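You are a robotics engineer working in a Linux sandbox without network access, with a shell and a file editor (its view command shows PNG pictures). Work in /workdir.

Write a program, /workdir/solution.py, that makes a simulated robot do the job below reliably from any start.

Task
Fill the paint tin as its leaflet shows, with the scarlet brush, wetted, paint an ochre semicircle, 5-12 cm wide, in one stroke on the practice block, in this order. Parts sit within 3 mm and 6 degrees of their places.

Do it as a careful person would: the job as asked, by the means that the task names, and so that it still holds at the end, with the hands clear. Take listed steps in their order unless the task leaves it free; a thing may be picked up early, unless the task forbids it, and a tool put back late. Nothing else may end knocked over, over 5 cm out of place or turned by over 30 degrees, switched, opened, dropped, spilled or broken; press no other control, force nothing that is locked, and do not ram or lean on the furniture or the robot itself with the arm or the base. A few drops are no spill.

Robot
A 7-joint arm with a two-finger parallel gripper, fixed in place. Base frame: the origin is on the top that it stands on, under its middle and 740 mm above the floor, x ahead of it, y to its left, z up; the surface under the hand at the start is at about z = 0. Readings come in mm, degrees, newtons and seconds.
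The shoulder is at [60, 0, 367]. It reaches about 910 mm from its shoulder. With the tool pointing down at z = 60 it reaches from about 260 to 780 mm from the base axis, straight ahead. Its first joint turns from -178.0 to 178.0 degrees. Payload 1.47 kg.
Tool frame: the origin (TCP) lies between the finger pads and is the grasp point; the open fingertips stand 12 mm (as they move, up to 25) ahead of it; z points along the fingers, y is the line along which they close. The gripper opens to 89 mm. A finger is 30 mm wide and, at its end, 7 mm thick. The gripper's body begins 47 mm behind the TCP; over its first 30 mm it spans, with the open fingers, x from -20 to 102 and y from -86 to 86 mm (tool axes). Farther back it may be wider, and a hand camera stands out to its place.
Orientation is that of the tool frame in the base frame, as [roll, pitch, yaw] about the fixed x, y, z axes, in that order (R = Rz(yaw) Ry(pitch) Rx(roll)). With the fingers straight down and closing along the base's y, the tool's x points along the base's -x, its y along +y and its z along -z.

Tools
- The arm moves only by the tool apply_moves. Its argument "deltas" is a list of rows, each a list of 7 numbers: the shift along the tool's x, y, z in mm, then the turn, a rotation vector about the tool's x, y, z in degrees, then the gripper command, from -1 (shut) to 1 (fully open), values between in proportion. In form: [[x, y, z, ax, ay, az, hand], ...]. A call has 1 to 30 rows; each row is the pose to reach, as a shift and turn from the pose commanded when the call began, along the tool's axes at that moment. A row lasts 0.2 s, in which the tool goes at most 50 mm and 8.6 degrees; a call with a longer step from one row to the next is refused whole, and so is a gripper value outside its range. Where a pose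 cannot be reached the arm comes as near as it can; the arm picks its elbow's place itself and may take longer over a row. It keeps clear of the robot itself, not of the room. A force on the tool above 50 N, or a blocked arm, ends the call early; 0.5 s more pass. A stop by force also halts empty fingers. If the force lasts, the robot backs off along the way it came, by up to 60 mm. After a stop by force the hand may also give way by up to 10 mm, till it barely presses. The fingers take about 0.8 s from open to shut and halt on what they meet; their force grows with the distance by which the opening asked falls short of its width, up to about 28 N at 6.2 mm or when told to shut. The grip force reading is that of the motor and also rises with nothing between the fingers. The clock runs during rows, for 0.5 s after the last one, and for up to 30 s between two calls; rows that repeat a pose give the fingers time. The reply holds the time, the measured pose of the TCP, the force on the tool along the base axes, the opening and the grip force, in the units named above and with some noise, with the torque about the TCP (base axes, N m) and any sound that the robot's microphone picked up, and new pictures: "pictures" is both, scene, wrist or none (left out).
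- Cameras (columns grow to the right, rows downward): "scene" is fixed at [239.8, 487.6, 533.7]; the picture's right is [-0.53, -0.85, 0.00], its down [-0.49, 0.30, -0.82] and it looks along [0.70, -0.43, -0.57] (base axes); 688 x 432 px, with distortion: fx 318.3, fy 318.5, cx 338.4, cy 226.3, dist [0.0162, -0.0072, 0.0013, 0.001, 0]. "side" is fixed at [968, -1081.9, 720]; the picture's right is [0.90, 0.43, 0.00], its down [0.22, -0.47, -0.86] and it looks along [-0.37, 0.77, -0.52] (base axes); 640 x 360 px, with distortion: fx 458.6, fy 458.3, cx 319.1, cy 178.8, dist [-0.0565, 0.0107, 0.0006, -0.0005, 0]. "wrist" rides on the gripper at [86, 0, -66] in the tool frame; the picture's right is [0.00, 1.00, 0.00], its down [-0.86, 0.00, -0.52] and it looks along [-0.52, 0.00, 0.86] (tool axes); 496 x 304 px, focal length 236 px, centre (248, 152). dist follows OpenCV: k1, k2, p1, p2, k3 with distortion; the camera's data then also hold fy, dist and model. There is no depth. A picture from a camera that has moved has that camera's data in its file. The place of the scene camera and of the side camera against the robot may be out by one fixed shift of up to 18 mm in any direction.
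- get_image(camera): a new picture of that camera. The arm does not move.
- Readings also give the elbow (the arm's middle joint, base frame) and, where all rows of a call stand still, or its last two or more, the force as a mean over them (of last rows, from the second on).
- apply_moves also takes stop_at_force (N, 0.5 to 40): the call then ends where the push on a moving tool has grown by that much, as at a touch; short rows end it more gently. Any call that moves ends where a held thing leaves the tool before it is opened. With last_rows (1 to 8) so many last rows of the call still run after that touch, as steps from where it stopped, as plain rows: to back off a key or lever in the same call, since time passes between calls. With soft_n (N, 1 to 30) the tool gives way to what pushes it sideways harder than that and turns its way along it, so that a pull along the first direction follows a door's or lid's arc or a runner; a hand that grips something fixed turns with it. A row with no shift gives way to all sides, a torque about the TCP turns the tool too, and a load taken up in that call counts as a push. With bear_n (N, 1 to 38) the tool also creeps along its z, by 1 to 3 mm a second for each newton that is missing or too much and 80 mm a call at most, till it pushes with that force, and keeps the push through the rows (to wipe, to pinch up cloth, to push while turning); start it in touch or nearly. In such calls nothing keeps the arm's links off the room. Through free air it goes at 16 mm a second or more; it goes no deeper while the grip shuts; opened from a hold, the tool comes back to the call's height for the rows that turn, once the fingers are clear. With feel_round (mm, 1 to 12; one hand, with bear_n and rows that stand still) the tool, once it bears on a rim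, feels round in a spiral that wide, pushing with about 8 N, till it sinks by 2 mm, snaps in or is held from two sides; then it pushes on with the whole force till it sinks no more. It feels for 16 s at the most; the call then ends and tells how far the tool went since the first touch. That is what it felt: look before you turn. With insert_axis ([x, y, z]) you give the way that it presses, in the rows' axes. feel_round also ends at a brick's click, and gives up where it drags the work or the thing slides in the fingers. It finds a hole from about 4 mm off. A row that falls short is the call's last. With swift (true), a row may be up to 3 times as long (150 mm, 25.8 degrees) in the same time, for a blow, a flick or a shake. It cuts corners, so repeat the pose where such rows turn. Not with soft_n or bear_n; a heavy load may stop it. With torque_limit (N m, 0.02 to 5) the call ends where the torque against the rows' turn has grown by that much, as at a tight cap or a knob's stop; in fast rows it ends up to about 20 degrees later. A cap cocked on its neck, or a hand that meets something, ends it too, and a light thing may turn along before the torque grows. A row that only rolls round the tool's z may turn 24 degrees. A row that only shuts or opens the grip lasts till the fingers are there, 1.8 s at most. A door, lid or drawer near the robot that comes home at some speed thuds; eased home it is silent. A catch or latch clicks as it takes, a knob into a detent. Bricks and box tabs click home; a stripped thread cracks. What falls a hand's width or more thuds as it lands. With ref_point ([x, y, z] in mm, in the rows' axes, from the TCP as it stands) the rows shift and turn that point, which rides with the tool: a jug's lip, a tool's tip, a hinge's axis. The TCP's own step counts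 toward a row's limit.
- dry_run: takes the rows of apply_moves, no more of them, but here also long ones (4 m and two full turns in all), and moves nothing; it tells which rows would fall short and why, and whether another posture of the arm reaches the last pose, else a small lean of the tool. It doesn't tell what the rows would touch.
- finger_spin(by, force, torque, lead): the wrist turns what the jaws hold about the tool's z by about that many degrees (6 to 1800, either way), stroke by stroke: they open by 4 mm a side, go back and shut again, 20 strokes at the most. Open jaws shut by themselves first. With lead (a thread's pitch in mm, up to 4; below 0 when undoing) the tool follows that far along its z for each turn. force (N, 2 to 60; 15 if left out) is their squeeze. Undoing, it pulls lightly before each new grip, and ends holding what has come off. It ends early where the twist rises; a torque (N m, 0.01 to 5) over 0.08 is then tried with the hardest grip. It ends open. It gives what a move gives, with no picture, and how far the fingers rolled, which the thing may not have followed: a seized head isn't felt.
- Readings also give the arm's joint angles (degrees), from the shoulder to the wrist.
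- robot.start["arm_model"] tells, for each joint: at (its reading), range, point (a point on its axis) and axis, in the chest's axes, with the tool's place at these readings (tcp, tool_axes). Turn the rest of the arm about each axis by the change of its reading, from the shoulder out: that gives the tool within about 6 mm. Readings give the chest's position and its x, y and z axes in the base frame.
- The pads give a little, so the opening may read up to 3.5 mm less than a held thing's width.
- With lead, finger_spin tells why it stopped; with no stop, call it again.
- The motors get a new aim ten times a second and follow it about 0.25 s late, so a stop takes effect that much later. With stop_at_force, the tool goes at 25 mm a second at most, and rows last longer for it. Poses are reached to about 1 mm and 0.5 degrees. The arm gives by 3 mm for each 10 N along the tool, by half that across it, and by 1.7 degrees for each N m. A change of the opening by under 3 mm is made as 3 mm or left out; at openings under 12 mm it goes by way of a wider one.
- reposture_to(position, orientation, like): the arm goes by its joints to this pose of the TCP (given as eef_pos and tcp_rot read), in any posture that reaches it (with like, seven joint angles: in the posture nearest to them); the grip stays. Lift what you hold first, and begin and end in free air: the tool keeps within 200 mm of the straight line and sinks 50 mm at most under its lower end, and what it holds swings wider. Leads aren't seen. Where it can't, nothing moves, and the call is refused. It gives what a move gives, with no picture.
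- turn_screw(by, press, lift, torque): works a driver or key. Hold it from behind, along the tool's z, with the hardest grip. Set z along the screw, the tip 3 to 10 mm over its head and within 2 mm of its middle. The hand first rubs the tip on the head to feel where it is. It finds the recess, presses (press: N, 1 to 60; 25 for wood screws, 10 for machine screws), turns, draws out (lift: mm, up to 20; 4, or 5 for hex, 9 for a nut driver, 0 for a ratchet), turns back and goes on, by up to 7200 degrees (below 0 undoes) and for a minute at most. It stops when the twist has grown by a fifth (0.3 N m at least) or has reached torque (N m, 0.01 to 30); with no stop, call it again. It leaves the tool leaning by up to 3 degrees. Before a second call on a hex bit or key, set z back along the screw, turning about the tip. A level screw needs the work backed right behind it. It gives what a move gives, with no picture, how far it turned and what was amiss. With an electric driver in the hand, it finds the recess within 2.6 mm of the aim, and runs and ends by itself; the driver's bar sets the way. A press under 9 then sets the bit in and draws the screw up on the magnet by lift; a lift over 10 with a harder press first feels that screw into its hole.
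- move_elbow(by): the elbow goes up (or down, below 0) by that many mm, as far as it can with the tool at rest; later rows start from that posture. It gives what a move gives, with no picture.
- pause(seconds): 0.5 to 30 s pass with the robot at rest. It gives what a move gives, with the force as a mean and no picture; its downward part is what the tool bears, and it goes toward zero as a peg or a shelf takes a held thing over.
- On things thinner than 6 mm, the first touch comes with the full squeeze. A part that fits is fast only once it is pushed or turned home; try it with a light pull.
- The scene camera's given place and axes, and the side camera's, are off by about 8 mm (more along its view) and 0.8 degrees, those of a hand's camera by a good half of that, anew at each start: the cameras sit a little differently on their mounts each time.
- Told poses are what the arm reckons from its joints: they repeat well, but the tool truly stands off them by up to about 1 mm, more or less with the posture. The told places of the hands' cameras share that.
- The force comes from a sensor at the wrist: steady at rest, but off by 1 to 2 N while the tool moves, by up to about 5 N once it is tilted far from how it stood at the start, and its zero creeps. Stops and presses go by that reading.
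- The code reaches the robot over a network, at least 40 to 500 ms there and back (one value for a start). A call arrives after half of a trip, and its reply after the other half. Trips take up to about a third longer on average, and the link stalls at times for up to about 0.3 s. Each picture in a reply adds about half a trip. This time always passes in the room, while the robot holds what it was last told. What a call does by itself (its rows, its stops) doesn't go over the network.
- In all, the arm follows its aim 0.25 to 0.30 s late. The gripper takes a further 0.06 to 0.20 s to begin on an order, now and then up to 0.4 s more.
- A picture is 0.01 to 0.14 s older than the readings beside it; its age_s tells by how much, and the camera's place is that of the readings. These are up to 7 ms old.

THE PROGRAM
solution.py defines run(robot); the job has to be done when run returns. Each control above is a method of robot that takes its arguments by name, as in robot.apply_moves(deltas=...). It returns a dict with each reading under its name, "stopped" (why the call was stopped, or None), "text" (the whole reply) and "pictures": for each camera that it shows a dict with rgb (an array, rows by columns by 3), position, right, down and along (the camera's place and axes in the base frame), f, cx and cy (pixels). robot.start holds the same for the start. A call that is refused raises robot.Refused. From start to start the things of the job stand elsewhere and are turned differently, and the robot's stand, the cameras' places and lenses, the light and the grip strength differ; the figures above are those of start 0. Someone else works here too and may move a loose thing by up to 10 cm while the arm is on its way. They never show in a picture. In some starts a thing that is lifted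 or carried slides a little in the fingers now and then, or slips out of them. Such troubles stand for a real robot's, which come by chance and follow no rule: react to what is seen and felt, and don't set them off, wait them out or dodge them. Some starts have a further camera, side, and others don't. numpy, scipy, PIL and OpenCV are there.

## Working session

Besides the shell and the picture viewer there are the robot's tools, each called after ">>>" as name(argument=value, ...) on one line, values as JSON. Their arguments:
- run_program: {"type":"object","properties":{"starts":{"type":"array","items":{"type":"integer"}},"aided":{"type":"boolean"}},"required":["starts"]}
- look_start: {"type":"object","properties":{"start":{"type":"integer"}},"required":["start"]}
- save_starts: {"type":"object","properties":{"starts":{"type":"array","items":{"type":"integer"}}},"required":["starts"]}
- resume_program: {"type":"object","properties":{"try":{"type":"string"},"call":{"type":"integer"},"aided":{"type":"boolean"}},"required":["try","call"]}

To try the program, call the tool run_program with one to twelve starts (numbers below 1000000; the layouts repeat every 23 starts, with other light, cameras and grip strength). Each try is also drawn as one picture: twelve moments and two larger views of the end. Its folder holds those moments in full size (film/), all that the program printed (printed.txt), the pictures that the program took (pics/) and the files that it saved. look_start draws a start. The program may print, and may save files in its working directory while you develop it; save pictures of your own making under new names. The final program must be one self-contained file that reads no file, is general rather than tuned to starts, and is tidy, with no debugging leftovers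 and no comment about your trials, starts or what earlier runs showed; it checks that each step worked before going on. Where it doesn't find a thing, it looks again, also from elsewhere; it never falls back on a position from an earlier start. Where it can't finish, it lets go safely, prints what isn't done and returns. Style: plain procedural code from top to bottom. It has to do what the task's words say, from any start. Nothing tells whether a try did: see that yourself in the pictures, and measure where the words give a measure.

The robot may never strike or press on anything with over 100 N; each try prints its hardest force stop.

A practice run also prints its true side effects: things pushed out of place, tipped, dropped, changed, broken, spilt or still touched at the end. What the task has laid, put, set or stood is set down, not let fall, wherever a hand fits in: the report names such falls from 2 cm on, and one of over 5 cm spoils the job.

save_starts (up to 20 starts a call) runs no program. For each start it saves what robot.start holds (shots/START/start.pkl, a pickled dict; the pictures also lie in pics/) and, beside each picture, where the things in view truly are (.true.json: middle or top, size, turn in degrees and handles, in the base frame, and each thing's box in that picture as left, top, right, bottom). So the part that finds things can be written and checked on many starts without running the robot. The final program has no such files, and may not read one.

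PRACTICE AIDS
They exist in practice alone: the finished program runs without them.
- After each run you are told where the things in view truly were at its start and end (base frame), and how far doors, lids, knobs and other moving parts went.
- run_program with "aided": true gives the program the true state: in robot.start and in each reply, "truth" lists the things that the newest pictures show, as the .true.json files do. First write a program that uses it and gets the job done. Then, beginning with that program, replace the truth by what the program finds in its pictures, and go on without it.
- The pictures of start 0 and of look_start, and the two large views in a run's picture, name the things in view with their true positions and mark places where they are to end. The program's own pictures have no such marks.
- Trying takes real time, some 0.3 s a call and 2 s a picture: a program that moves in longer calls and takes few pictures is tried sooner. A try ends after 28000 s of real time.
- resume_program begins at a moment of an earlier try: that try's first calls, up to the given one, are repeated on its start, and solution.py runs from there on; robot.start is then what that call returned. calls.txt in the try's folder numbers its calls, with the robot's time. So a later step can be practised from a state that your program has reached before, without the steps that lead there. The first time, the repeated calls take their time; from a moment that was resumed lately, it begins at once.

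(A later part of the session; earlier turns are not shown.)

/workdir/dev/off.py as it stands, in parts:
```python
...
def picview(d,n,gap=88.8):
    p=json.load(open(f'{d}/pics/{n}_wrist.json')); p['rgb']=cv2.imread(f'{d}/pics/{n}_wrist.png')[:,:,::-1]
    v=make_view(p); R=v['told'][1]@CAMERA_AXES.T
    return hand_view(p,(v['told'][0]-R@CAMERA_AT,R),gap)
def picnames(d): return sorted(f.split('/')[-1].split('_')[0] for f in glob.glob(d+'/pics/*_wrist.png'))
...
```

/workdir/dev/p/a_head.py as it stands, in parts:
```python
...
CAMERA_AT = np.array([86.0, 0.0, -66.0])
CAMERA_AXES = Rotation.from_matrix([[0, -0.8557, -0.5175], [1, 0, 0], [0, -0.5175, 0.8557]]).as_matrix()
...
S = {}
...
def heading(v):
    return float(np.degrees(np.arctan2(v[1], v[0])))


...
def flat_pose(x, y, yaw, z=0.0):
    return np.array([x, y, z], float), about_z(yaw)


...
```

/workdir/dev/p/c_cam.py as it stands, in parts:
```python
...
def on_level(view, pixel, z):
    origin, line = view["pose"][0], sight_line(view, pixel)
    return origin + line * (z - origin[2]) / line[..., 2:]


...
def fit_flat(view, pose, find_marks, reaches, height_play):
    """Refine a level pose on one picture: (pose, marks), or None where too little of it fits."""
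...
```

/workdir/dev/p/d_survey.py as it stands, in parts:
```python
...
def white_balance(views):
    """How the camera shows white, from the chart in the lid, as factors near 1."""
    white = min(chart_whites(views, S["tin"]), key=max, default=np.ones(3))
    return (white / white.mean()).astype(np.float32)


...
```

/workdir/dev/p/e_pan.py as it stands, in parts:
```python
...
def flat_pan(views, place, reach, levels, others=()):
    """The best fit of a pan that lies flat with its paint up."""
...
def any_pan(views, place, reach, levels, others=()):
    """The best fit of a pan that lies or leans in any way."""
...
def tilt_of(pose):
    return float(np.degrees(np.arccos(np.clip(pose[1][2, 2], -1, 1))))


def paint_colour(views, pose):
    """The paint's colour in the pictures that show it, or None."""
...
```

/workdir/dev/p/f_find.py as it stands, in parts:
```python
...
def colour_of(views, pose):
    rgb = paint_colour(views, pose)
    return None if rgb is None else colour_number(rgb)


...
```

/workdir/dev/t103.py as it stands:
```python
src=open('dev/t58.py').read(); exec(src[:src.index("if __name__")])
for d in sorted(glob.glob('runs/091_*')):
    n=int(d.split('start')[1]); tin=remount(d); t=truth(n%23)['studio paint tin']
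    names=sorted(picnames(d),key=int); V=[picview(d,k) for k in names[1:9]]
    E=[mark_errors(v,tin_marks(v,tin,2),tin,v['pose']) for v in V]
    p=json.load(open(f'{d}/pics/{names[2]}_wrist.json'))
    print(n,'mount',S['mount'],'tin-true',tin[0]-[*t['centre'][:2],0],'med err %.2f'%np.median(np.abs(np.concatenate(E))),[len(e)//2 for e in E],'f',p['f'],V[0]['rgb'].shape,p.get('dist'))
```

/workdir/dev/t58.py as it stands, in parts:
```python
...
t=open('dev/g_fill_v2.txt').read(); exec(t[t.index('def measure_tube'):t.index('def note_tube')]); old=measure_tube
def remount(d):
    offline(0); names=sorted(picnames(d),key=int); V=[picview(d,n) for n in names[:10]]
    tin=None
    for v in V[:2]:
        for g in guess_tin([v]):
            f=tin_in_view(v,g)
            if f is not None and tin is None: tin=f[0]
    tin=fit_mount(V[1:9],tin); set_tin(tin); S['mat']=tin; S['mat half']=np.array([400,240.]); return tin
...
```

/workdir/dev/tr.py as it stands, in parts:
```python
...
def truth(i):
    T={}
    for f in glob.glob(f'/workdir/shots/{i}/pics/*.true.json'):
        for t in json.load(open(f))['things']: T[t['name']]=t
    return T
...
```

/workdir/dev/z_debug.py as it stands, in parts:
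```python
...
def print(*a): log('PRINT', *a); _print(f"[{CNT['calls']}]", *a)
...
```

```bash
cd /workdir && cat dev/t58.py | head -40; cat dev/tr.py; python3 dev/t103.py
```

```text
exec(open('dev/off.py').read()); new=measure_tube
t=open('dev/g_fill_v2.txt').read(); exec(t[t.index('def measure_tube'):t.index('def note_tube')]); old=measure_tube
def remount(d):
    offline(0); names=sorted(picnames(d),key=int); V=[picview(d,n) for n in names[:10]]
    tin=None
    for v in V[:2]:
        for g in guess_tin([v]):
            f=tin_in_view(v,g)
            if f is not None and tin is None: tin=f[0]
    tin=fit_mount(V[1:9],tin); set_tin(tin); S['mat']=tin; S['mat half']=np.array([400,240.]); return tin
if __name__=='__main__':
  for d,ns in (('runs/045_start64',['438','448','458']),('runs/045_start66',['533']),('runs/045_start63',['547'])):
    tin=remount(d); print(d,S['mount'],tin[0]); g=(to_base(tin,[-200,150,0])*[1,1,0],tin[1])
    for n in ns:
        v=picview(d,n,30); R=v['told'][1]@CAMERA_AXES.T; print(n,v['told'][0]-R@CAMERA_AT)
        for f in (old,new):
            r=f(v,g,24); print('  ',r and (to_local(g,r[0][0]),round(wrap(heading(r[0][1][:,0])-heading(g[1][:,0])),1),round(r[1],1)))
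import json,glob,numpy as np
def truth(i):
    T={}
    for f in glob.glob(f'/workdir/shots/{i}/pics/*.true.json'):
        for t in json.load(open(f))['things']: T[t['name']]=t
    return T
if __name__=='__main__':
  for i in range(23):
    T=truth(i)
    t=T['studio paint tin']; a=np.radians(t['yaw']); R=np.array([[np.cos(a),np.sin(a)],[-np.sin(a),np.cos(a)]])
    c=np.array(t['centre'][:2])
    print(i,len(T),'tin',t['centre'],t['yaw'],t['size'],'robot in tin frame',np.round(R@(-c)))
    for n,o in T.items():
        if 'pan' in n or 'tin' in n: continue
        print('    ',n,o['centre'],np.round(R@(np.array(o['centre'][:2])-c)),(o['yaw']-t['yaw']+180)%360-180,o['tilt'],o['size'],o['foot_top_z'],round(np.hypot(*o['centre'][:2])))
    P=[o for n,o in T.items() if 'pan' in n]
    r=[round(np.hypot(*o['centre'][:2])) for o in P]
    print('     pans r',sorted(r), 'z',sorted(set(o['centre'][2] for o in P)), 'tilt',set(o['tilt'] for o in P))
159 mount [ 3.35 -3.58  3.4   0.42 -0.42  0.31] tin-true [ 0.26 -0.74 -0.15] med err 0.21 [54, 48, 48, 43, 51, 55, 49, 52] f 235.6 (304, 496, 3) None
160 mount [-0.84  5.77 -4.49 -0.22 -0.02  0.09] tin-true [-0.59 -0.1   0.23] med err 0.19 [55, 55, 46, 44, 53, 46, 41, 47] f 235.6 (304, 496, 3) None
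161 mount [ 1.23  0.42  5.11 -0.16  0.11 -0.37] tin-true [ 0.43 -0.58 -0.75] med err 0.26 [55, 55, 50, 49, 55, 48, 41, 48] f 235.6 (304, 496, 3) None
162 mount [-0.82 -4.86 10.52 -0.02 -0.36  0.46] tin-true [-2.21 -0.62  0.56] med err 0.23 [55, 55, 52, 49, 55, 50, 42, 51] f 235.6 (304, 496, 3) None
163 mount [-2.99  2.63 10.63 -0.37 -0.13 -0.01] tin-true [ 0.58  0.2  -0.1 ] med err 0.19 [55, 55, 41, 49, 55, 47, 40, 48] f 235.6 (304, 496, 3) None
164 mount [  2.95   0.22 -15.62  -0.11   0.56   0.17] tin-true [-0.63 -0.94 -0.03] med err 0.19 [55, 47, 47, 44, 46, 54, 42, 50] f 235.6 (304, 496, 3) None
165 mount [-4.53  2.59  5.63 -0.13 -0.34 -0.19] tin-true [-0.43  0.84  0.13] med err 0.22 [55, 49, 48, 39, 48, 55, 49, 44] f 235.6 (304, 496, 3) None
166 mount [-3.91  1.23  0.93  0.17  0.13 -0.25] tin-true [-0.35  0.25  0.43] med err 0.21 [55, 49, 48, 42, 49, 55, 48, 47] f 235.6 (304, 496, 3) None
167 mount [ 0.22  4.1  -3.65 -0.1   0.05 -0.41] tin-true [-0.49 -0.12 -0.21] med err 0.19 [55, 48, 47, 42, 47, 55, 46, 46] f 235.6 (304, 496, 3) None
168 mount [-1.22  0.64  1.19 -0.31  0.24 -0.33] tin-true [ 0.06 -0.48  0.05] med err 0.21 [55, 55, 47, 49, 55, 48, 42, 48] f 235.6 (304, 496, 3) None
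169 mount [ 0.3  -2.92  0.5   0.32  0.05  0.12] tin-true [-0.14 -0.13 -0.98] med err 0.21 [55, 48, 49, 43, 51, 55, 49, 50] f 235.6 (304, 496, 3) None
170 mount [-0.86  6.66  6.63 -0.21 -0.05  0.18] tin-true [0.19 0.58 0.07] med err 0.21 [55, 48, 48, 39, 46, 55, 48, 37] f 235.6 (304, 496, 3) None
```

```bash
cd /workdir && python3 - <<'E'
import sys; sys.path.insert(0,'dev')
from tr import truth
a,b=truth(1),truth(162)
for n in a:
    if n in b: print(n,a[n]['centre'],b[n]['centre'],a[n]['yaw'],b[n]['yaw'])
E
cat > dev/t104.py <<'E'
src=open('dev/t58.py').read(); exec(src[:src.index("if __name__")])
import sys
d=sys.argv[1]
n=int(d.split('start')[1]); tin=remount(d); t=truth(n%23)['studio paint tin']
print(t['centre'],t['yaw'],tin[0],heading(tin[1][:,0]))
names=sorted(picnames(d),key=int)
for k in names:
    v=picview(d,k,30)
    f=fit_flat(v,tin,tin_marks,(4,2,2),0.5)
    R=v['told'][1]@CAMERA_AXES.T
    if f is not None: print(k,(v['told'][0]-R@CAMERA_AT).round(),round(heading(R[:,0])),f[0][0]-[*t['centre'][:2],0],round(heading(f[0][1][:,0])-heading(tin[1][:,0]),2),len(f[1][0]))
E
python3 dev/t104.py runs/091_start162
```

```text
studio paint tin [490.0, 230.0, 17.0] [490.0, 230.0, 17.0] 0.0 0.0
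lemon yellow whole pan [285.0, 69.0, 6.0] [285.0, 69.0, 6.0] 3.0 3.0
yellow ochre whole pan [175.0, 28.0, 6.0] [175.0, 28.0, 6.0] -94.0 -94.0
orange whole pan [516.0, 447.0, 18.0] [516.0, 447.0, 18.0] -37.0 -37.0
cadmium red whole pan [254.0, 426.0, 18.0] [254.0, 426.0, 18.0] -70.0 -70.0
rose whole pan [158.0, 193.0, 18.0] [158.0, 193.0, 18.0] 166.0 166.0
violet whole pan [276.0, 250.0, 18.0] [276.0, 250.0, 18.0] -150.0 -150.0
cobalt blue whole pan [190.0, 420.0, 18.0] [190.0, 420.0, 18.0] -53.0 -53.0
turquoise whole pan [224.0, 256.0, 18.0] [224.0, 256.0, 18.0] 140.0 140.0
sap green whole pan [363.0, 257.0, 18.0] [363.0, 257.0, 18.0] 170.0 170.0
burnt umber whole pan [191.0, 138.0, 14.0] [191.0, 138.0, 14.0] 6.0 6.0
lamp black whole pan [509.0, 129.0, 12.0] [509.0, 129.0, 12.0] -28.0 -28.0
chinese white whole pan [373.0, 408.0, 18.0] [373.0, 408.0, 18.0] 90.0 90.0
travel brush tube [290.0, 380.0, 24.0] [290.0, 380.0, 24.0] 0.0 0.0
scarlet brush [765.0, 320.0, 27.0] [765.0, 320.0, 27.0] 180.0 180.0
practice block [695.0, 220.0, 16.0] [695.0, 220.0, 16.0] 0.0 0.0
[490.0, 230.0, 17.0] 0.0 [487.79 229.38   0.56] -0.16211083871961748
000 [402. 183. 319.] 180 [-2.72 -2.04  0.14] -0.0 108
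004 [429. 200. 360.] 29 [-2.39 -0.44  0.66] 0.02 107
008 [471. 265. 172.] -180 [-2.09 -0.66  0.21] -0.01 104
010 [480. 359. 153.] -180 [-1.92 -0.9   0.46] 0.11 96
013 [485. 217. 154.] 91 [-2.32  1.26  0.56] 0.11 84
015 [498. 266. 171.] 1 [-1.97 -0.66  0.45] 0.04 103
018 [489. 359. 153.] 0 [-2.12 -1.05  0.97] -0.01 90
020 [485. 260. 136.] -90 [-2.26 -0.33  0.32] -0.01 72
024 [610. 314. 185.] -90 [-2.47 -0.42  0.46] -0.16 95
028 [360. 312. 184.] -90 [-1.14 -1.85  1.22] 0.12 99
031 [402. 218. 213.] -95 [-0.97 -1.71  0.77] 0.01 68
040 [196. 355. 213.] 69 [-3.71 -1.18 -0.17] -0.39 46
067 [392. 442. 212.] 53 [-2.53 -1.05 -0.18] -0.01 34
071 [267. 325. 212.] -70 [-1.01 -2.28  2.1 ] -0.02 85
084 [500. 450.  99.] -15 [-2.23 -1.07  0.89] -0.01 21
093 [380. 413.  99.] -147 [-2.8  -1.12  1.06] 0.05 31
099 [374. 396.  99.] 113 [-1.69 -1.34 -0.  ] -0.11 22
104 [231. 262.  99.] -142 [-2.11 -1.44  0.  ] 0.05 26
107 [517. 126.  99.] 176 [-1.38  0.36  0.04] -0.11 45
111 [496. 136.  99.] -44 [-1.36 -0.33  0.39] 0.0 66
114 [503. 116.  99.] 76 [-1.33  0.13  0.58] 0.06 35
116 [372. 262.  99.] -160 [-1.25 -0.64 -0.03] -0.11 50
128 [281. 257.  99.] -150 [-1.58 -0.98  0.04] 0.12 26
162 [427. 266.  77.] 180 [-1.48 -0.28  0.31] 0.02 46
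174 [427. 265.  77.] -180 [-2.27 -0.34  0.15] 0.1 45
198 [396.  92.  87.] -145 [-2.4  -0.73  0.06] 0.04 34
200 [379.  93.  87.] -46 [-2.11 -0.49 -0.06] 0.0 43
219 [437.  92.  87.] -147 [-2.34  0.11 -0.21] -0.08 46
232 [454. 266.  77.] 180 [-2.35 -0.14  0.12] 0.15 72
238 [454. 266.  77.] 180 [-3.24 -0.28  0.33] 0.1 73
258 [459.  83.  87.] 172 [-2.43  0.65 -0.75] -0.24 46
280 [459.  84.  87.] 173 [-2.34  0.9  -0.8 ] -0.2 46
302 [459.  84.  87.] 172 [-2.48  0.65 -0.46] -0.17 46
323 [459.  84.  87.] 172 [-2.23  0.78 -0.71] -0.21 46
344 [459.  84.  87.] 172 [-2.39  0.74 -0.28] -0.14 46
365 [459.  83.  87.] 172 [-2.49  0.75 -0.45] -0.18 46
386 [459.  83.  87.] 172 [-2.5   0.58 -0.42] -0.2 46
403 [458.  85.  86.] 173 [-2.39  0.9  -0.85] -0.16 47
405 [467.  36. 120.] 112 [-3.02  1.5   0.64] -0.0 38
407 [473. 104.  87.] 175 [-2.68  0.64 -0.39] -0.09 52
410 [453. 113.  87.] -45 [-3.25 -0.15  0.12] -0.02 40
417 [461. 104.  73.] 57 [-3.2 -0.1 -0. ] 0.02 24
429 [459.  84.  87.] 172 [-2.45  0.68 -0.7 ] -0.2 46
437 [449.  84.  77.] 146 [-3.25  0.25  0.  ] -0.14 27
444 [476. 267.  77.] -180 [-3.81  0.17 -0.01] 0.06 77
461 [477. 266.  77.] 180 [-3.71 -0.45  0.34] 0.12 77
473 [501. 265.  77.] 0 [-3.78 -0.68  0.57] 0.15 77
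478 [501. 266.  77.] 0 [-3.95 -0.74  0.81] 0.16 77
513 [397.  91.  88.] -145 [-3.65 -0.96  0.09] -0.03 33
515 [379.  93.  87.] -45 [-3.28 -0.89  0.07] 0.0 42
535 [439.  83.  87.] 173 [-2.64  0.48 -0.52] -0.1 48
544 [429.  85.  78.] -14 [-3.44 -0.39  0.  ] 0.0 36
552 [435.  92.  87.] -147 [-3.45 -0.3  -0.02] -0.01 42
558 [447.  36. 120.] 113 [-3.4   1.04  0.66] 0.06 39
577 [459.  84.  87.] 172 [-2.88  0.4  -0.42] -0.12 46
585 [449.  84.  77.] -13 [-3.68 -0.14 -0.  ] -0.04 41
591 [524. 266.  77.] 0 [-3.95 -0.5   0.56] 0.16 63
596 [524. 266.  77.] 0 [-3.97 -0.53  0.66] 0.16 62
613 [549. 266.  78.] 0 [-3.98 -0.63  0.6 ] 0.09 48
639 [577.  91.  87.] -150 [-3.35  0.99  0.04] 0.01 37
642 [574.  86.  77.] 0 [-3.72  0.64  0.1 ] -0.19 26
645 [571.  85.  77.] 0 [-3.7   0.66  0.12] -0.05 26
651 [548. 266.  77.] 0 [-3.82 -0.62  0.6 ] 0.13 49
674 [436. 247. 223.] 33 [-4.24 -0.48 -0.11] 0.12 95
682 [550. 107.  87.] 173 [-3.48  0.61 -0.  ] -0.0 29
685 [530. 117.  87.] -47 [-3.31 -0.28  0.58] -0.01 39
687 [535.  97.  87.] 73 [-3.24  0.06  0.  ] 0.1 22
690 [529. 116.  75.] 131 [-2.62 -0.24  0.  ] -0.07 21
708 [578.  91.  87.] -150 [-3.45  0.94  0.04] 0.08 37
718 [547. 265.  77.] 0 [-3.86 -0.72  0.61] 0.16 46
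743 [577.  91.  87.] -150 [-3.48  1.06  0.07] -0.01 37
767 [571.  84.  77.] 1 [-3.91  0.73  0.1 ] -0.21 25
770 [567.  84.  77.] 1 [-0.55 -2.38  3.68] 0.09 24
778 [549. 265.  77.] 0 [-3.66 -0.58  0.91] 0.15 47
789 [548. 266.  77.] 0 [-3.88 -0.39  0.66] 0.11 50
803 [425. 220.  77.] -180 [-3.2  -0.3  -0.07] 0.11 51
814 [426. 219.  77.] -180 [-3.39 -0.44  0.16] -0.04 50
823 [452. 220.  77.] 180 [-3.6  -0.14 -0.07] -0.03 66
834 [452. 220.  78.] 180 [-3.94 -0.51  0.2 ] -0.15 67
837 [364. 257.  77.] 171 [-3.98 -1.12 -0.07] 0.0 22
846 [476. 219.  77.] 180 [-4.02 -0.33  0.1 ] -0.2 70
851 [476. 220.  77.] 180 [-3.89 -0.31  0.14] -0.12 72
871 [353. 215.  99.] -124 [-3.99 -1.   -0.25] -0.13 57
874 [347. 202.  77.] -121 [-3.83 -1.02 -0.34] -0.18 45
880 [500. 220.  77.] 0 [-4.27 -0.69  0.45] -0.15 77
886 [501. 220.  76.] 0 [-4.13 -0.34  0.24] -0.17 75
889 [506. 128.  80.] 62 [-3.92  0.38  0.74] -0.08 38
902 [519.  83.  87.] 171 [-3.82  0.42  0.  ] -0.32 30
905 [500.  94.  87.] -49 [-4.05 -0.4   0.45] -0.21 49
910 [503.  87.  77.] 151 [-3.47  0.26  0.  ] -0.32 23
918 [523. 220.  78.] 0 [-4.56 -0.35  0.8 ] -0.06 62
946 [435. 247. 224.] 33 [-5.62 -0.82  0.02] -0.36 98
949 [522.  84.  88.] 171 [-4.55  0.38 -0.  ] -0.61 29
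952 [503.  95.  87.] -49 [-4.43 -0.73  0.48] -0.5 48
957 [457.  75. 120.] 11 [-4.86 -0.49  0.15] -0.4 67
977 [499.  94.  87.] -49 [-4.54 -0.84  0.58] -0.44 51
982 [510.  84.  77.] -3 [-4.2  -1.37  1.46] -0.55 40
988 [521. 218.  77.] 0 [-5.1  -0.74  0.63] -0.38 62
993 [522. 218.  77.] 0 [-5.02 -0.76  0.43] -0.44 62
1007 [351. 316. 100.] -113 [-4.95 -1.54 -0.04] -0.37 45
1014 [346. 287.  89.] -93 [-5.13  0.74  1.06] -0.4 44
1027 [358. 311.  99.] -153 [-4.69 -2.13 -0.04] -0.31 59
1035 [343. 288.  89.] -93 [-5.09  0.78  1.22] -0.38 43
1038 [311. 265. 120.] 47 [-4.49 -1.73 -1.39] -0.45 43
1055 [352. 296.  99.] -115 [-4.59 -1.47 -0.14] -0.31 52
1059 [350. 274.  99.] 105 [-7.24  1.9   1.16] -1.01 45
1062 [344. 267.  89.] -95 [-4.72  1.27  0.98] -0.49 49
1074 [547. 219.  77.] 0 [-4.96 -0.83  0.66] -0.35 50
1080 [546. 218.  77.] 0 [-5.14 -0.77  0.48] -0.34 51
1094 [484. 182.  71.] 0 [-4.72 -1.    0.5 ] -0.47 58
1100 [484. 183.  71.] 0 [-4.61 -0.92  0.54] -0.42 73
1102 [640. 201. 149.] 19 [-4.68 -0.42  1.27] -0.24 22
1129 [537. 252. 223.] 153 [-6.35 -1.27  1.39] -0.29 81
1131 [522. 238. 117.] 160 [-5.4  -0.69  0.58] -0.39 55
```

```bash
cd /workdir && cat dev/t102.py; python3 dev/t102.py runs/091_start162 225 480; cat dev/p/e_pan.py dev/p/f_find.py
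```

```text
import cv2,glob,numpy as np,sys
d,a,b=sys.argv[1],int(sys.argv[2]),int(sys.argv[3])
fs=sorted(glob.glob(f'runs/{d}/pics/*_wrist.png'),key=lambda f:int(f.split('/')[-1].split('_')[0]))[a:b]
ims=[]
for f in fs:
    im=cv2.imread(f)[60:250,140:356].copy(); cv2.putText(im,f.split('/')[-1].split('_')[0],(2,14),0,.5,(0,0,255),1); ims.append(cv2.resize(im,None,fx=.75,fy=.75,interpolation=cv2.INTER_AREA))
while len(ims)%12: ims.append(ims[0]*0)
cv2.imwrite('v/c.png',np.vstack([np.hstack(ims[k:k+12]) for k in range(0,len(ims),12)]))
# ---------------------------------------------------------------- seeing pans

def pan_edges():
    """Short pieces of the edges that show on a pan: (middle, step, normal, other normal, kind, weight).

    A pan's frame has x across, y along and z out of the paint. A piece borders the face with the first
    normal, which lies to the left of its step. The kinds are 0 for the box's own edges, 1 for the
    lettering on the long sides, and 2 for the paint and the stripe of its colour.
    """
    x, y, z = np.eye(3)
    patches = [(z * PAN[2], z, x * PAINT[0], y * PAINT[1], 2, -1.0)]
    for side in (1, -1):
        patches += [(side * z * PAN[2], side * z, x * PAN[0], y * PAN[1], 0, 1.0),
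                    (side * y * PAN[1], side * y, x * PAN[0], z * PAN[2], 0, 1.0),
                    (side * x * PAN[0], side * x, y * PAN[1], z * PAN[2], 0, 1.0),
                    (side * x * PAN[0] + z * LETTERING, side * x, y * 9, z * 1.2, 1, -0.35),
                    (side * x * PAN[0] + z * STRIPE, side * x, y * 12.5, z * 1.2, 2, -0.7)]
    pieces = []
    for centre, normal, first, second, kind, weight in patches:
        for across, along in ((first, second), (second, first)):
            count = int(round(np.linalg.norm(along) / 2.8))
            for side, k in itertools.product((1, -1), range(count)):
                outward = unit(across) * side
                if kind or np.abs(normal).argmax() > np.abs(outward).argmax():
                    pieces.append((centre + side * across + along * ((2 * k + 1) / count - 1),
                                   np.cross(normal, outward) * 2 * np.linalg.norm(along) / count,
                                   normal, outward * (kind == 0), kind, weight))
    return [np.array(column, np.float32) for column in zip(*pieces)]


def slopes(view, blur):
    """How the picture's whiteness changes from pixel to pixel; nothing changes where it is hidden."""
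    if blur not in view.setdefault("slopes", {}):
        rgb = view["rgb"] / S["white"]
        white = np.sqrt(np.maximum(1.3 * rgb.min(axis=2) - 0.3 * rgb.max(axis=2), 0) + 15)
        white = cv2.GaussianBlur(white, (0, 0), blur)
        rise = np.dstack(np.gradient(white)[::-1]) * (1 - view["hidden"][..., None]) * (0.9 + 0.9 * blur)
        view["slopes"][blur] = rise.astype(np.float32)
    return view["slopes"][blur]


def pan_scores(views, centres, turns, blur):
    """For many poses, how well the outline, the lettering and the coloured parts show in the pictures."""
    middle, step, normal, other, kind, weight = S["edges"]
    scores = np.zeros((len(centres), 3), np.float32)
    lit = [np.clip(0.45 + 0.55 * turns[:, 2].astype(np.float32) @ n.T, 0.35, 1) for n in (normal, other)]
    pale_ground = on_white(centres)[:, None] * np.float32(0.5)
    lit = np.where(kind == 0, lit[0] - pale_ground, weight), lit[1] - pale_ground
    for view in views:
        axes = (view["pose"][1].T @ turns).astype(np.float32)
        x, y, z = np.moveaxis(axes @ middle.T + to_local(view["pose"], centres).astype(np.float32)[..., None], 1, 0)
        dx, dy, dz = np.moveaxis(axes @ step.T, 1, 0)
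        u, v = x / z, y / z
        du, dv = dx - u * dz, dy - v * dz
        length = np.hypot(du, dv) + 1e-6
        near, far = (np.clip(-4 * (nx * u + ny * v + nz) - 0.2, 0, 1)
                     for n in (normal, other) for nx, ny, nz in [np.moveaxis(axes @ n.T, 1, 0)])
        rise = sample(slopes(view, blur), np.stack([u, v], axis=-1) * view["focal"] + view["centre"])
        seen = np.tanh((rise[..., 0] * dv - rise[..., 1] * du) / length / EDGE_CONTRAST)
        expected = near * lit[0] - far * lit[1]
        crease = near * far * np.maximum(0.6 - np.abs(expected), 0)
        evidence = (expected * seen + crease * np.abs(seen) - 0.25 * (np.abs(expected) + crease)) * length
        scores += evidence @ (kind[:, None] == np.arange(3)).astype(np.float32)
    return scores / len(views)


def resting_centres(places, turns):
    """Pan centres for places (x, y, height of the lowest corner)."""
    return places + UP * (np.abs(turns[:, 2]) @ PAN)[:, None]


def search_pan(views, places, turns, play, rounds, others=()):
    """Improve many guesses by chance steps, keeping fewer each round: the best (score, pose).

    play is the size of the first steps in x, y and height, and in turn about the base's x, y and z.
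    A guess does not count where one of the other pans is.
    """
    scale = float(np.mean([view["focal"][0] / np.linalg.norm(view["pose"][0] - places[0]) for view in views]))
    families = len(places)
    for kept, children, share in rounds:
        blur = round(max(0.6, 1.3 * scale * share), 1)
        centres = resting_centres(places, turns)
        parts = np.concatenate([pan_scores(views, centres[k:k + 2000], turns[k:k + 2000], blur)
                                for k in range(0, len(places), 2000)])
        scores = parts[:, 0] + parts[:, 1] + np.maximum(parts[:, 2], 0)
        for other in others:
            scores[np.all(np.abs(to_local(other, centres)) < PAN + [3, 3, 1.5], axis=1)] = -100
        scores = scores.reshape(families, -1)
        best = np.argsort(-scores.max(axis=1))[:kept]
        best = best * scores.shape[1] + scores[best].argmax(axis=1)
        result = float(scores.max()), (centres[best[0]], turns[best[0]])
        steps = S["chance"].normal(size=(len(best), children, 6)) * play * share
        steps[:, 0] = 0
        places = (places[best, None] + steps[..., :3]).reshape(-1, 3)
        turns = Rotation.from_rotvec(steps[..., 3:].reshape(-1, 3), degrees=True).as_matrix() @ np.repeat(
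            turns[best], children, axis=0)
        families = len(best)
    return result


def flat_pan(views, place, reach, levels, others=()):
    """The best fit of a pan that lies flat with its paint up."""
    spread = np.arange(-reach, reach + 0.1, 1.6)
    guesses = grid_points(spread, spread, levels, np.arange(0, 180, 10))
    turns = Rotation.from_euler("z", guesses[:, 3:], degrees=True).as_matrix()
    return search_pan(views, guesses[:, :3] + place * [1, 1, 0], turns, np.array([1, 1, 0, 0, 0, 5]),
                      [(30, 20, 1), (10, 30, 0.5), (4, 40, 0.25), (2, 40, 0.12), (1, 1, 0.1)], others)


def any_pan(views, place, reach, levels, others=()):
    """The best fit of a pan that lies or leans in any way."""
    chance, count = S["chance"], 14000
    roll = chance.choice([0, 90, 180], count, p=[0.6, 0.25, 0.15])
    pitch = 90 * (chance.random(count) < 0.04)
    lean = chance.uniform(12, 48, count) * (chance.random(count) < np.where(roll == 0, 0.9, 0.4))
    towards, yaw = chance.uniform(0, 360, (2, count))
    turns = (Rotation.from_euler("ZXZ", np.c_[towards, lean, yaw], degrees=True)
             * Rotation.from_euler("XY", np.c_[pitch, roll], degrees=True)).as_matrix()
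    places = np.c_[place[:2] + chance.normal(size=(count, 2)) * reach / 2, chance.choice(levels, count)]
    return search_pan(views, places, turns, np.array([1.1, 1.1, 0.8, 6, 6, 5]),
                      [(250, 14, 1), (120, 16, 0.9), (50, 24, 0.7), (20, 40, 0.5), (10, 60, 0.35), (5, 80, 0.25),
                       (2, 120, 0.15), (1, 150, 0.1), (1, 1, 0.1)], others)


def tilt_of(pose):
    return float(np.degrees(np.arccos(np.clip(pose[1][2, 2], -1, 1))))


def paint_colour(views, pose):
    """The paint's colour in the pictures that show it, or None."""
    spots = to_base(pose, grid_points(np.linspace(-5, 5, 4), np.linspace(-10, 10, 6), (PAN[2],)))
    colours = [np.median(rgb, axis=0) for view in views for rgb, visible in [seen_at(view, spots)]
               if visible.all() and unit(view["pose"][0] - pose[0]) @ pose[1][:, 2] > 0.35]
    return min(colours, key=min, default=None)


# ---------------------------------------------------------------- finding pans

def colour_number(rgb):
    """Which of the leaflet's colours a paint has."""
    red, green, blue = rgb = rgb / S["white"]
    chroma, hue = np.ptp(rgb), heading([red - (green + blue) / 2, 0.866 * (green - blue)])
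    if chroma < np.interp(rgb.min(), [100, 150], [16, 45]):
        return WHITE if rgb.max() > 155 else BLACK
    if chroma < 75 and rgb.max() < 190 and -10 < hue < 40:
        return UMBER
    return int(np.abs(wrap(HUES - hue)).argmin())


def colour_of(views, pose):
    rgb = paint_colour(views, pose)
    return None if rgb is None else colour_number(rgb)


def levels_near(place, reach):
    """The heights of the surfaces within reach of a place."""
    levels = set()
    for point in place + grid_points((-reach, 0, reach), (-reach, 0, reach), (0,)) @ S["mat"][1].T:
        if on_tin(point):
            levels |= {CHART_TOP} if to_local(S["tin"], point)[1] > 62 else {WELL_FLOOR, TRAY_TOP}
        elif on_block(point):
            levels.add(PAPER_TOP)
        else:
            levels.add(MAT_TOP if on_mat(point) else 0.0)
    return sorted(levels)


def well_pose(i):
    return to_base(S["tin"], [*WELLS[i], WELL_FLOOR + PAN[2]]), S["tin"][1]


def known_pans(place, distance):
    """The poses of the loose and the seated pans within a distance of a place, the nearest first."""
    poses = [pan["pose"] for pan in S["pans"]] + [well_pose(i) for i in S["seated"]]
    poses.sort(key=lambda pose: np.linalg.norm((pose[0] - place)[:2]))
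    return [pose for pose in poses if np.linalg.norm((pose[0] - place)[:2]) < distance]


def known_colours():
    return [pan["colour"] for pan in S["pans"]] + list(S["seated"])


def note_pan(pose, colour):
    pan = {"pose": pose, "colour": colour, "box": f"pan {next(S['numbers'])}", "unmoved": False}
    S["pans"].append(pan)
    add_box(pan["box"], pose, PAN, 1.0)
    return pan


def forget_pan(pan):
    S["pans"] = [other for other in S["pans"] if other is not pan]
    drop_box(pan["box"])


def is_upright(pose):
    """Tell the white pan from one that lies upside down, by how high the lettering on its side is."""
    across = pose[1][:, 0] * np.sign(pose[1][:, 0] @ (pose[0] - S["shoulder"]))
    view = look_at(pose[0], 150, 1.5 * across - UP)
    side = np.sign((view["pose"][0] - pose[0]) @ pose[1][:, 0]) * PAN[0]
    run, heights = np.arange(-12, 12.1, 0.25), np.arange(-4, 4.1, 0.25)
    shade = seen_at(view, to_base(pose, grid_points((side,), run, heights)))[0].min(axis=1).reshape(len(run), -1)
    roughness = np.abs(shade - gaussian_filter1d(shade, 6, axis=0))[16:-16].mean(axis=0) / (shade.mean(axis=0) + 1)
    return heights[roughness.argmax()] > 0


def fit_any_way(views, place, reach, levels, others=()):
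    """The best of the flat and the leaning fits, as (score, pose); a pan is taken to be right side up."""
    score, pose = max((any_pan(views, place, reach, levels, others) for _ in range(2)), key=lambda fit: fit[0])
    if tilt_of(pose) > 135:
        pose = pose[0], pose[1] @ about_y(180)
    flat = flat_pan(views, pose[0], 3.2, levels, others)
    if flat[0] > 0.95 * score or tilt_of(pose) < 9 and flat[0] > 30:
        return flat if on_white(pose[0]) else (max(score, flat[0]), flat[1])
    return score, pose


def unclear_pan(views, place, levels):
    """The pose of a pan that lies on another one, or on white with only a faint outline to show; else None."""
    levels, others = levels + [level + 2 * PAN[2] for level in levels], known_pans(place, 60)
    fits = flat_pan(views, place, 19, levels, others), fit_any_way(views, place, 19, levels, others)
    for score, pose in sorted(fits, key=lambda fit: -fit[0]):
        outline, colour = pan_scores(views, pose[0][None], pose[1][None], 0.6)[0, 0], colour_of(views, pose)
        if (score > 68 or outline > 18 and on_white(pose[0])) and (colour == WHITE or colour not in known_colours()):
            return pose
    return None


def examine(place):
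    """Look closely at a place and note the new pan that lies there, if there is one."""
    levels, outward = levels_near(place, 26), heading(place - S["shoulder"])
    place = np.array([place[0], place[1], max(levels) + PAN[2]])
    slants = [about_z(outward + aside) @ [0.6, 0, -1] for aside in (0, 120, 240)]
    views = [look_at(place, 165, slants[0])]
    score, pose = flat_pan(views, place, 11, levels)
    if score < 100 or len(levels) > 1 or known_pans(pose[0], 10):
        least = 20 if on_white(place) else 34
        if score < least and any_pan(views, place, 11, levels)[0] < least:
            return None
        views += [look_at(place, 165, slant) for slant in slants[1:]]
        score, pose = fit_any_way(views, place, 11, levels)
    if score < 38 + 10 * (tilt_of(pose) > 45 and on_tin(pose[0])) or known_pans(pose[0], 10):
        pose = unclear_pan(views, place, levels)
        if pose is None:
            return None
    colour = colour_of(views, pose)
    if colour == WHITE and tilt_of(pose) < 1 and not is_upright(pose):
        pose, colour = (pose[0], pose[1] @ about_y(180)), None
    return note_pan(pose, colour)


def examine_spots(spots, enough, apart=20):
    """Examine in turn the likely places that lie apart from the known pans, until enough() holds."""
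    for spot in spots:
        if enough():
            break
        if not known_pans(spot, apart):
            try:
                examine(spot)
            except Trouble as trouble:
                print(f"A place could not be examined: {trouble}")
    return enough()


def look_round(place):
    """Examine a place, and whatever else stands out near it."""
    examine(place)
    spots = loose_spots([look_at(place * [1, 1, 0], 220)])
    examine_spots([spot for spot in spots if np.linalg.norm((spot - place)[:2]) < 90][:3], lambda: False)


def pan_for(i):
    """The loose pan of a colour, or else one whose colour is in doubt, or None."""
    wanted = [pan for pan in S["pans"] if pan["colour"] == i]
    doubtful = [pan for pan in S["pans"] if pan["colour"] is None or known_colours().count(pan["colour"]) > 1]
    return (wanted[::-1] + sorted(doubtful, key=lambda pan: -tilt_of(pan["pose"])) + [None])[0]


def search_for_pans(enough):
    """Go over the bench again, from where the hand is outwards, until enough() holds."""
    here = tool_pose()[0]
    for before in sorted(S["survey"], key=lambda view: np.linalg.norm(on_level(view, view["centre"], 0) - here)):
        travel(before["posture"])
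        if examine_spots(new_spots(before, look())[:5], enough):
            return
    if examine_spots(loose_spots(survey(240, S["tin"][1] @ [0, 0.35, -1]))[:30], enough):
        return
    if not examine_spots([pose[0] for pose in known_pans(here, 1000)], enough, 0):
        raise Trouble("a pan was not found")


def check_pan(pan, view):
    """Measure a pan again from just above it; where it does not show, look at the place more closely."""
    centre, R = pan["pose"]
    foot = centre - UP * (np.abs(R[2]) @ PAN)
    if tilt_of(pan["pose"]) < 1 and unit(view["pose"][0] - centre)[2] > 0.5:
        score, pose = flat_pan([view], centre, 4.8, [foot[2]])
        pose = pose[0], pose[1] @ about_z(180 * (pose[1][:, 0] @ R[:, 0] < 0))
        same = colour_of([view], pose) in (pan["colour"], WHITE, None)
    else:
        score, seen = search_pan([view], foot[None], R[None], np.array([1, 1, 0.3, 2, 2, 2]), [(1, 80, 0.6)] * 4)
        pose, same = pan["pose"], np.linalg.norm(seen[0] - centre) < 4
    if score >= 34 and same:
        pan["pose"] = pose
        add_box(pan["box"], pose, PAN, 1.0)
    elif not pan["unmoved"]:
        forget_pan(pan)
        again = examine(centre)
        if again is not None:
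            again["unmoved"] = np.linalg.norm(again["pose"][0] - centre) < 3 and again["colour"] == pan["colour"]
        raise Trouble("the pan did not show as it was")

Traceback (most recent call last):
  File "/workdir/dev/t102.py", line 8, in <module>
    cv2.imwrite('v/c.png',np.vstack([np.hstack(ims[k:k+12]) for k in range(0,len(ims),12)]))
                          ~~~~~~~~~^^^^^^^^^^^^^^^^^^^^^^^^^^^^^^^^^^^^^^^^^^^^^^^^^^^^^^^^
ValueError: need at least one array to concatenate
```

View /workdir/v/c.png

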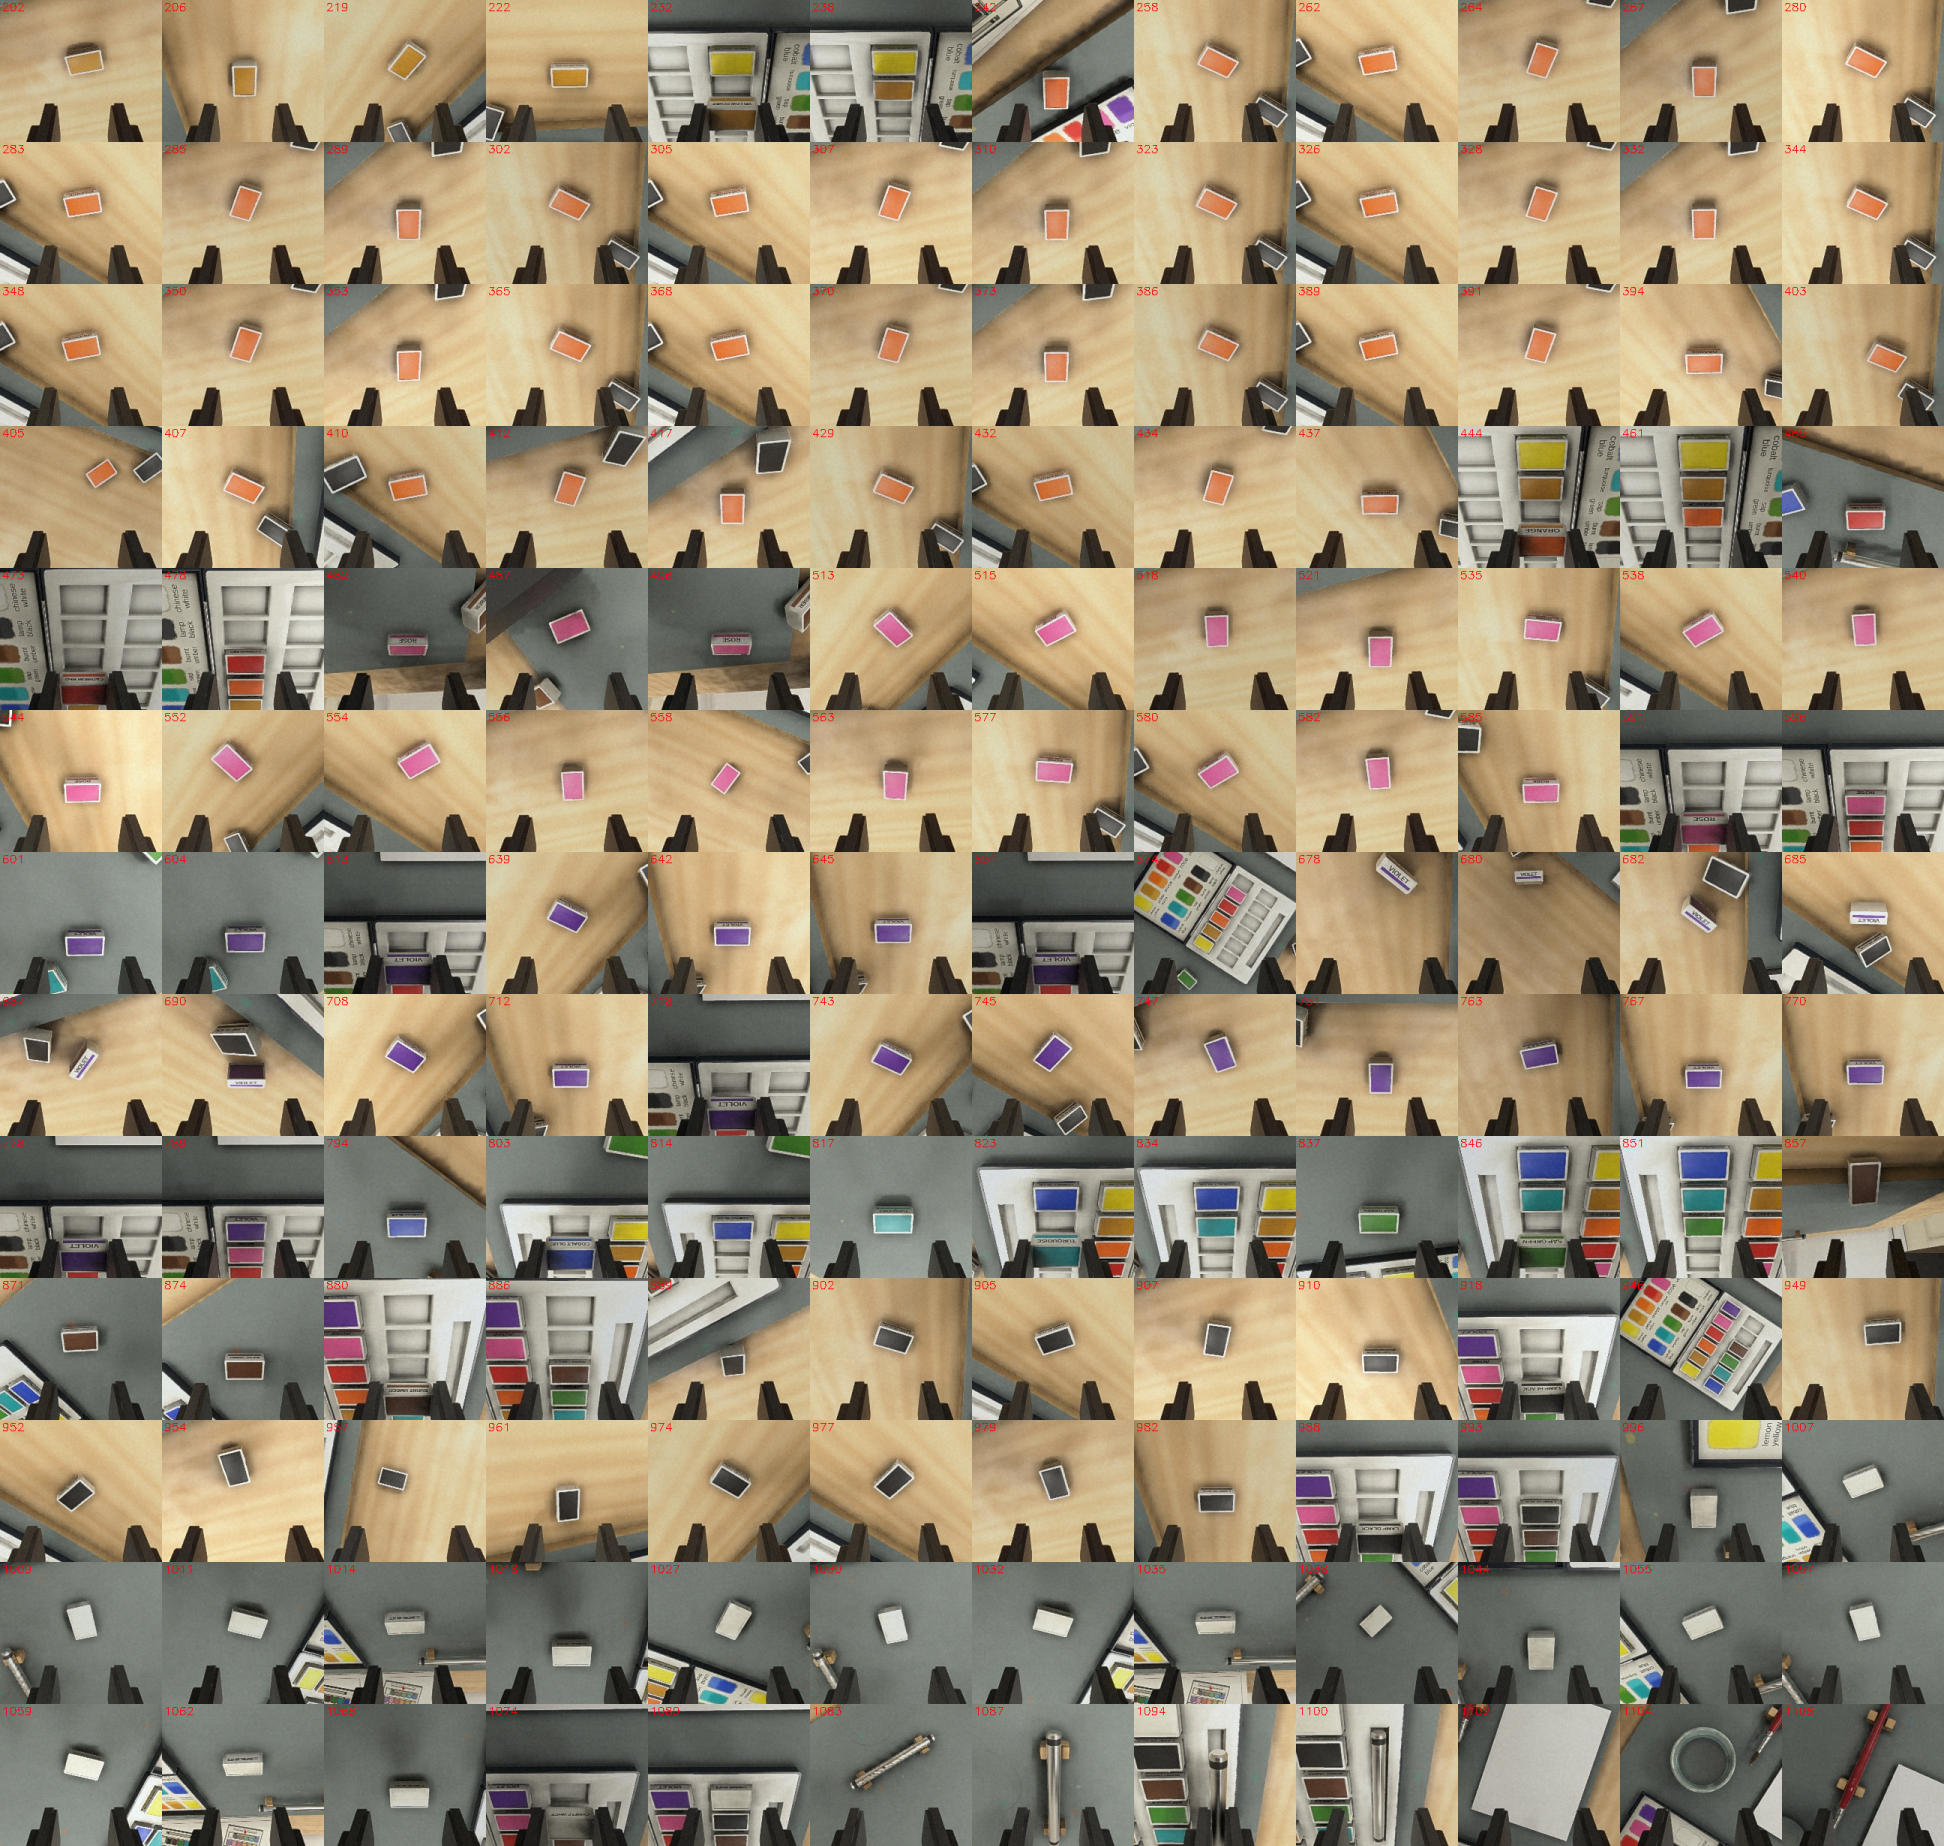

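```bash
cd /workdir && cat > dev/t105.py <<'E'
src=open('dev/t58.py').read(); exec(src[:src.index("if __name__")])
d='runs/091_start162'; tin=remount(d); names=sorted(picnames(d),key=int)
V=[picview(d,k) for k in names[9:16]]; S['white']=white_balance(V); print(S['white'])
S['block']=flat_pose(695,220,0)
for ks in (('258','262','264'),('280','283','285'),('302','305','307'),('323','326','328'),('386','389','391'),('513','515','518'),('535','538','540'),('743','745','747')):
    views=[picview(d,k,40) for k in ks]
    place=on_level(views[0],views[0]['centre']+[0,-0.08*236],5.5)
    a=flat_pan(views[:1],place,11,[0.0])
    f=flat_pan(views,place,11,[0.0])
    y=max((any_pan(views,place,11,[0.0]) for _ in range(2)),key=lambda f:f[0])
    print(ks,place,'one %.0f flat %.0f any %.0f tilt %.0f z %.1f'%(a[0],f[0],y[0],tilt_of(y[1]),y[1][0][2]),colour_of(views,f[1]),paint_colour(views,f[1]))
    print('   by level',[(z,round(flat_pan(views,f[1][0],3.2,[z])[0])) for z in (-4,-3,-2,-1,0,1,2)], [flat_pan([v],f[1][0],3.2,[0])[1][0][:2] for v in views])
E
python3 dev/t105.py; sed -n 392,404p runs/091_start162/calls.txt
```

```text
[1.04 1.02 0.94]
('258', '262', '264') [442.7   83.94   5.5 ] one 108 flat 90 any 111 tilt 1 z 6.3 2 [232.22 132.82  72.82]
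   by level [(-4, -9), (-3, -7), (-2, 14), (-1, 49), (0, 90), (1, 110), (2, 69)] [array([448.31,  85.65]), array([447.67,  86.04]), array([447.95,  85.4 ])]
('280', '283', '285') [442.28  84.11   5.5 ] one 112 flat 99 any 108 tilt 1 z 6.0 2 [223.28 128.04  70.64]
   by level [(-4, -4), (-3, 2), (-2, 26), (-1, 49), (0, 99), (1, 101), (2, 60)] [array([447.72,  85.95]), array([447.32,  85.8 ]), array([447.51,  85.18])]
('302', '305', '307') [442.31  84.44   5.5 ] one 108 flat 92 any 109 tilt 1 z 6.2 2 [229.83 131.98  70.68]
   by level [(-4, -10), (-3, -3), (-2, 15), (-1, 44), (0, 92), (1, 108), (2, 70)] [array([448.09,  85.58]), array([447.54,  85.72]), array([447.6 ,  85.07])]
('323', '326', '328') [442.31  84.55   5.5 ] one 108 flat 92 any 110 tilt 0 z 6.1 2 [227.58 128.47  69.33]
   by level [(-4, -9), (-3, -1), (-2, 16), (-1, 43), (0, 92), (1, 107), (2, 61)] [array([447.36,  85.07]), array([446.72,  85.  ]), array([447.02,  84.45])]
('386', '389', '391') [442.24  83.68   5.5 ] one 108 flat 100 any 109 tilt 1 z 6.0 2 [226.25 126.75  65.15]
   by level [(-4, -11), (-3, -9), (-2, 13), (-1, 49), (0, 100), (1, 103), (2, 61)] [array([447.09,  85.73]), array([446.75,  86.05]), array([446.71,  85.49])]
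('513', '515', '518') [384.09  80.71   5.5 ] one 110 flat 94 any 100 tilt 1 z 6.0 4 [212.33 104.12 150.62]
   by level [(-4, 4), (-3, 8), (-2, 19), (-1, 50), (0, 94), (1, 93), (2, 46)] [array([386.88,  85.23]), array([386.75,  84.59]), array([387.07,  84.32])]
('535', '538', '540') [421.99  83.72   5.5 ] one 109 flat 81 any 106 tilt 2 z 6.2 4 [214.81 107.87 154.82]
   by level [(-4, -14), (-3, -11), (-2, -5), (-1, 25), (0, 81), (1, 106), (2, 61)] [array([427.04,  85.94]), array([426.19,  85.78]), array([426.69,  85.14])]
('743', '745', '747') [563.19  80.83   5.5 ] one 117 flat 101 any 109 tilt 1 z 5.9 5 [100.39  60.19 141.18]
   by level [(-4, 5), (-3, 12), (-2, 13), (-1, 47), (0, 102), (1, 104), (2, 58)] [array([570.63,  85.42]), array([570.31,  85.22]), array([570.72,  84.55])]
392 780.2 s apply_moves
393 781.4 s apply_moves
394 786.0 s apply_moves
395 787.1 s apply_moves
396 788.2 s apply_moves
397 789.8 s apply_moves
398 790.8 s apply_moves
399 791.9 s apply_moves
400 793.7 s apply_moves
401 794.8 s apply_moves
402 795.8 s apply_moves
403 797.5 s apply_moves
404 798.6 s apply_moves
```

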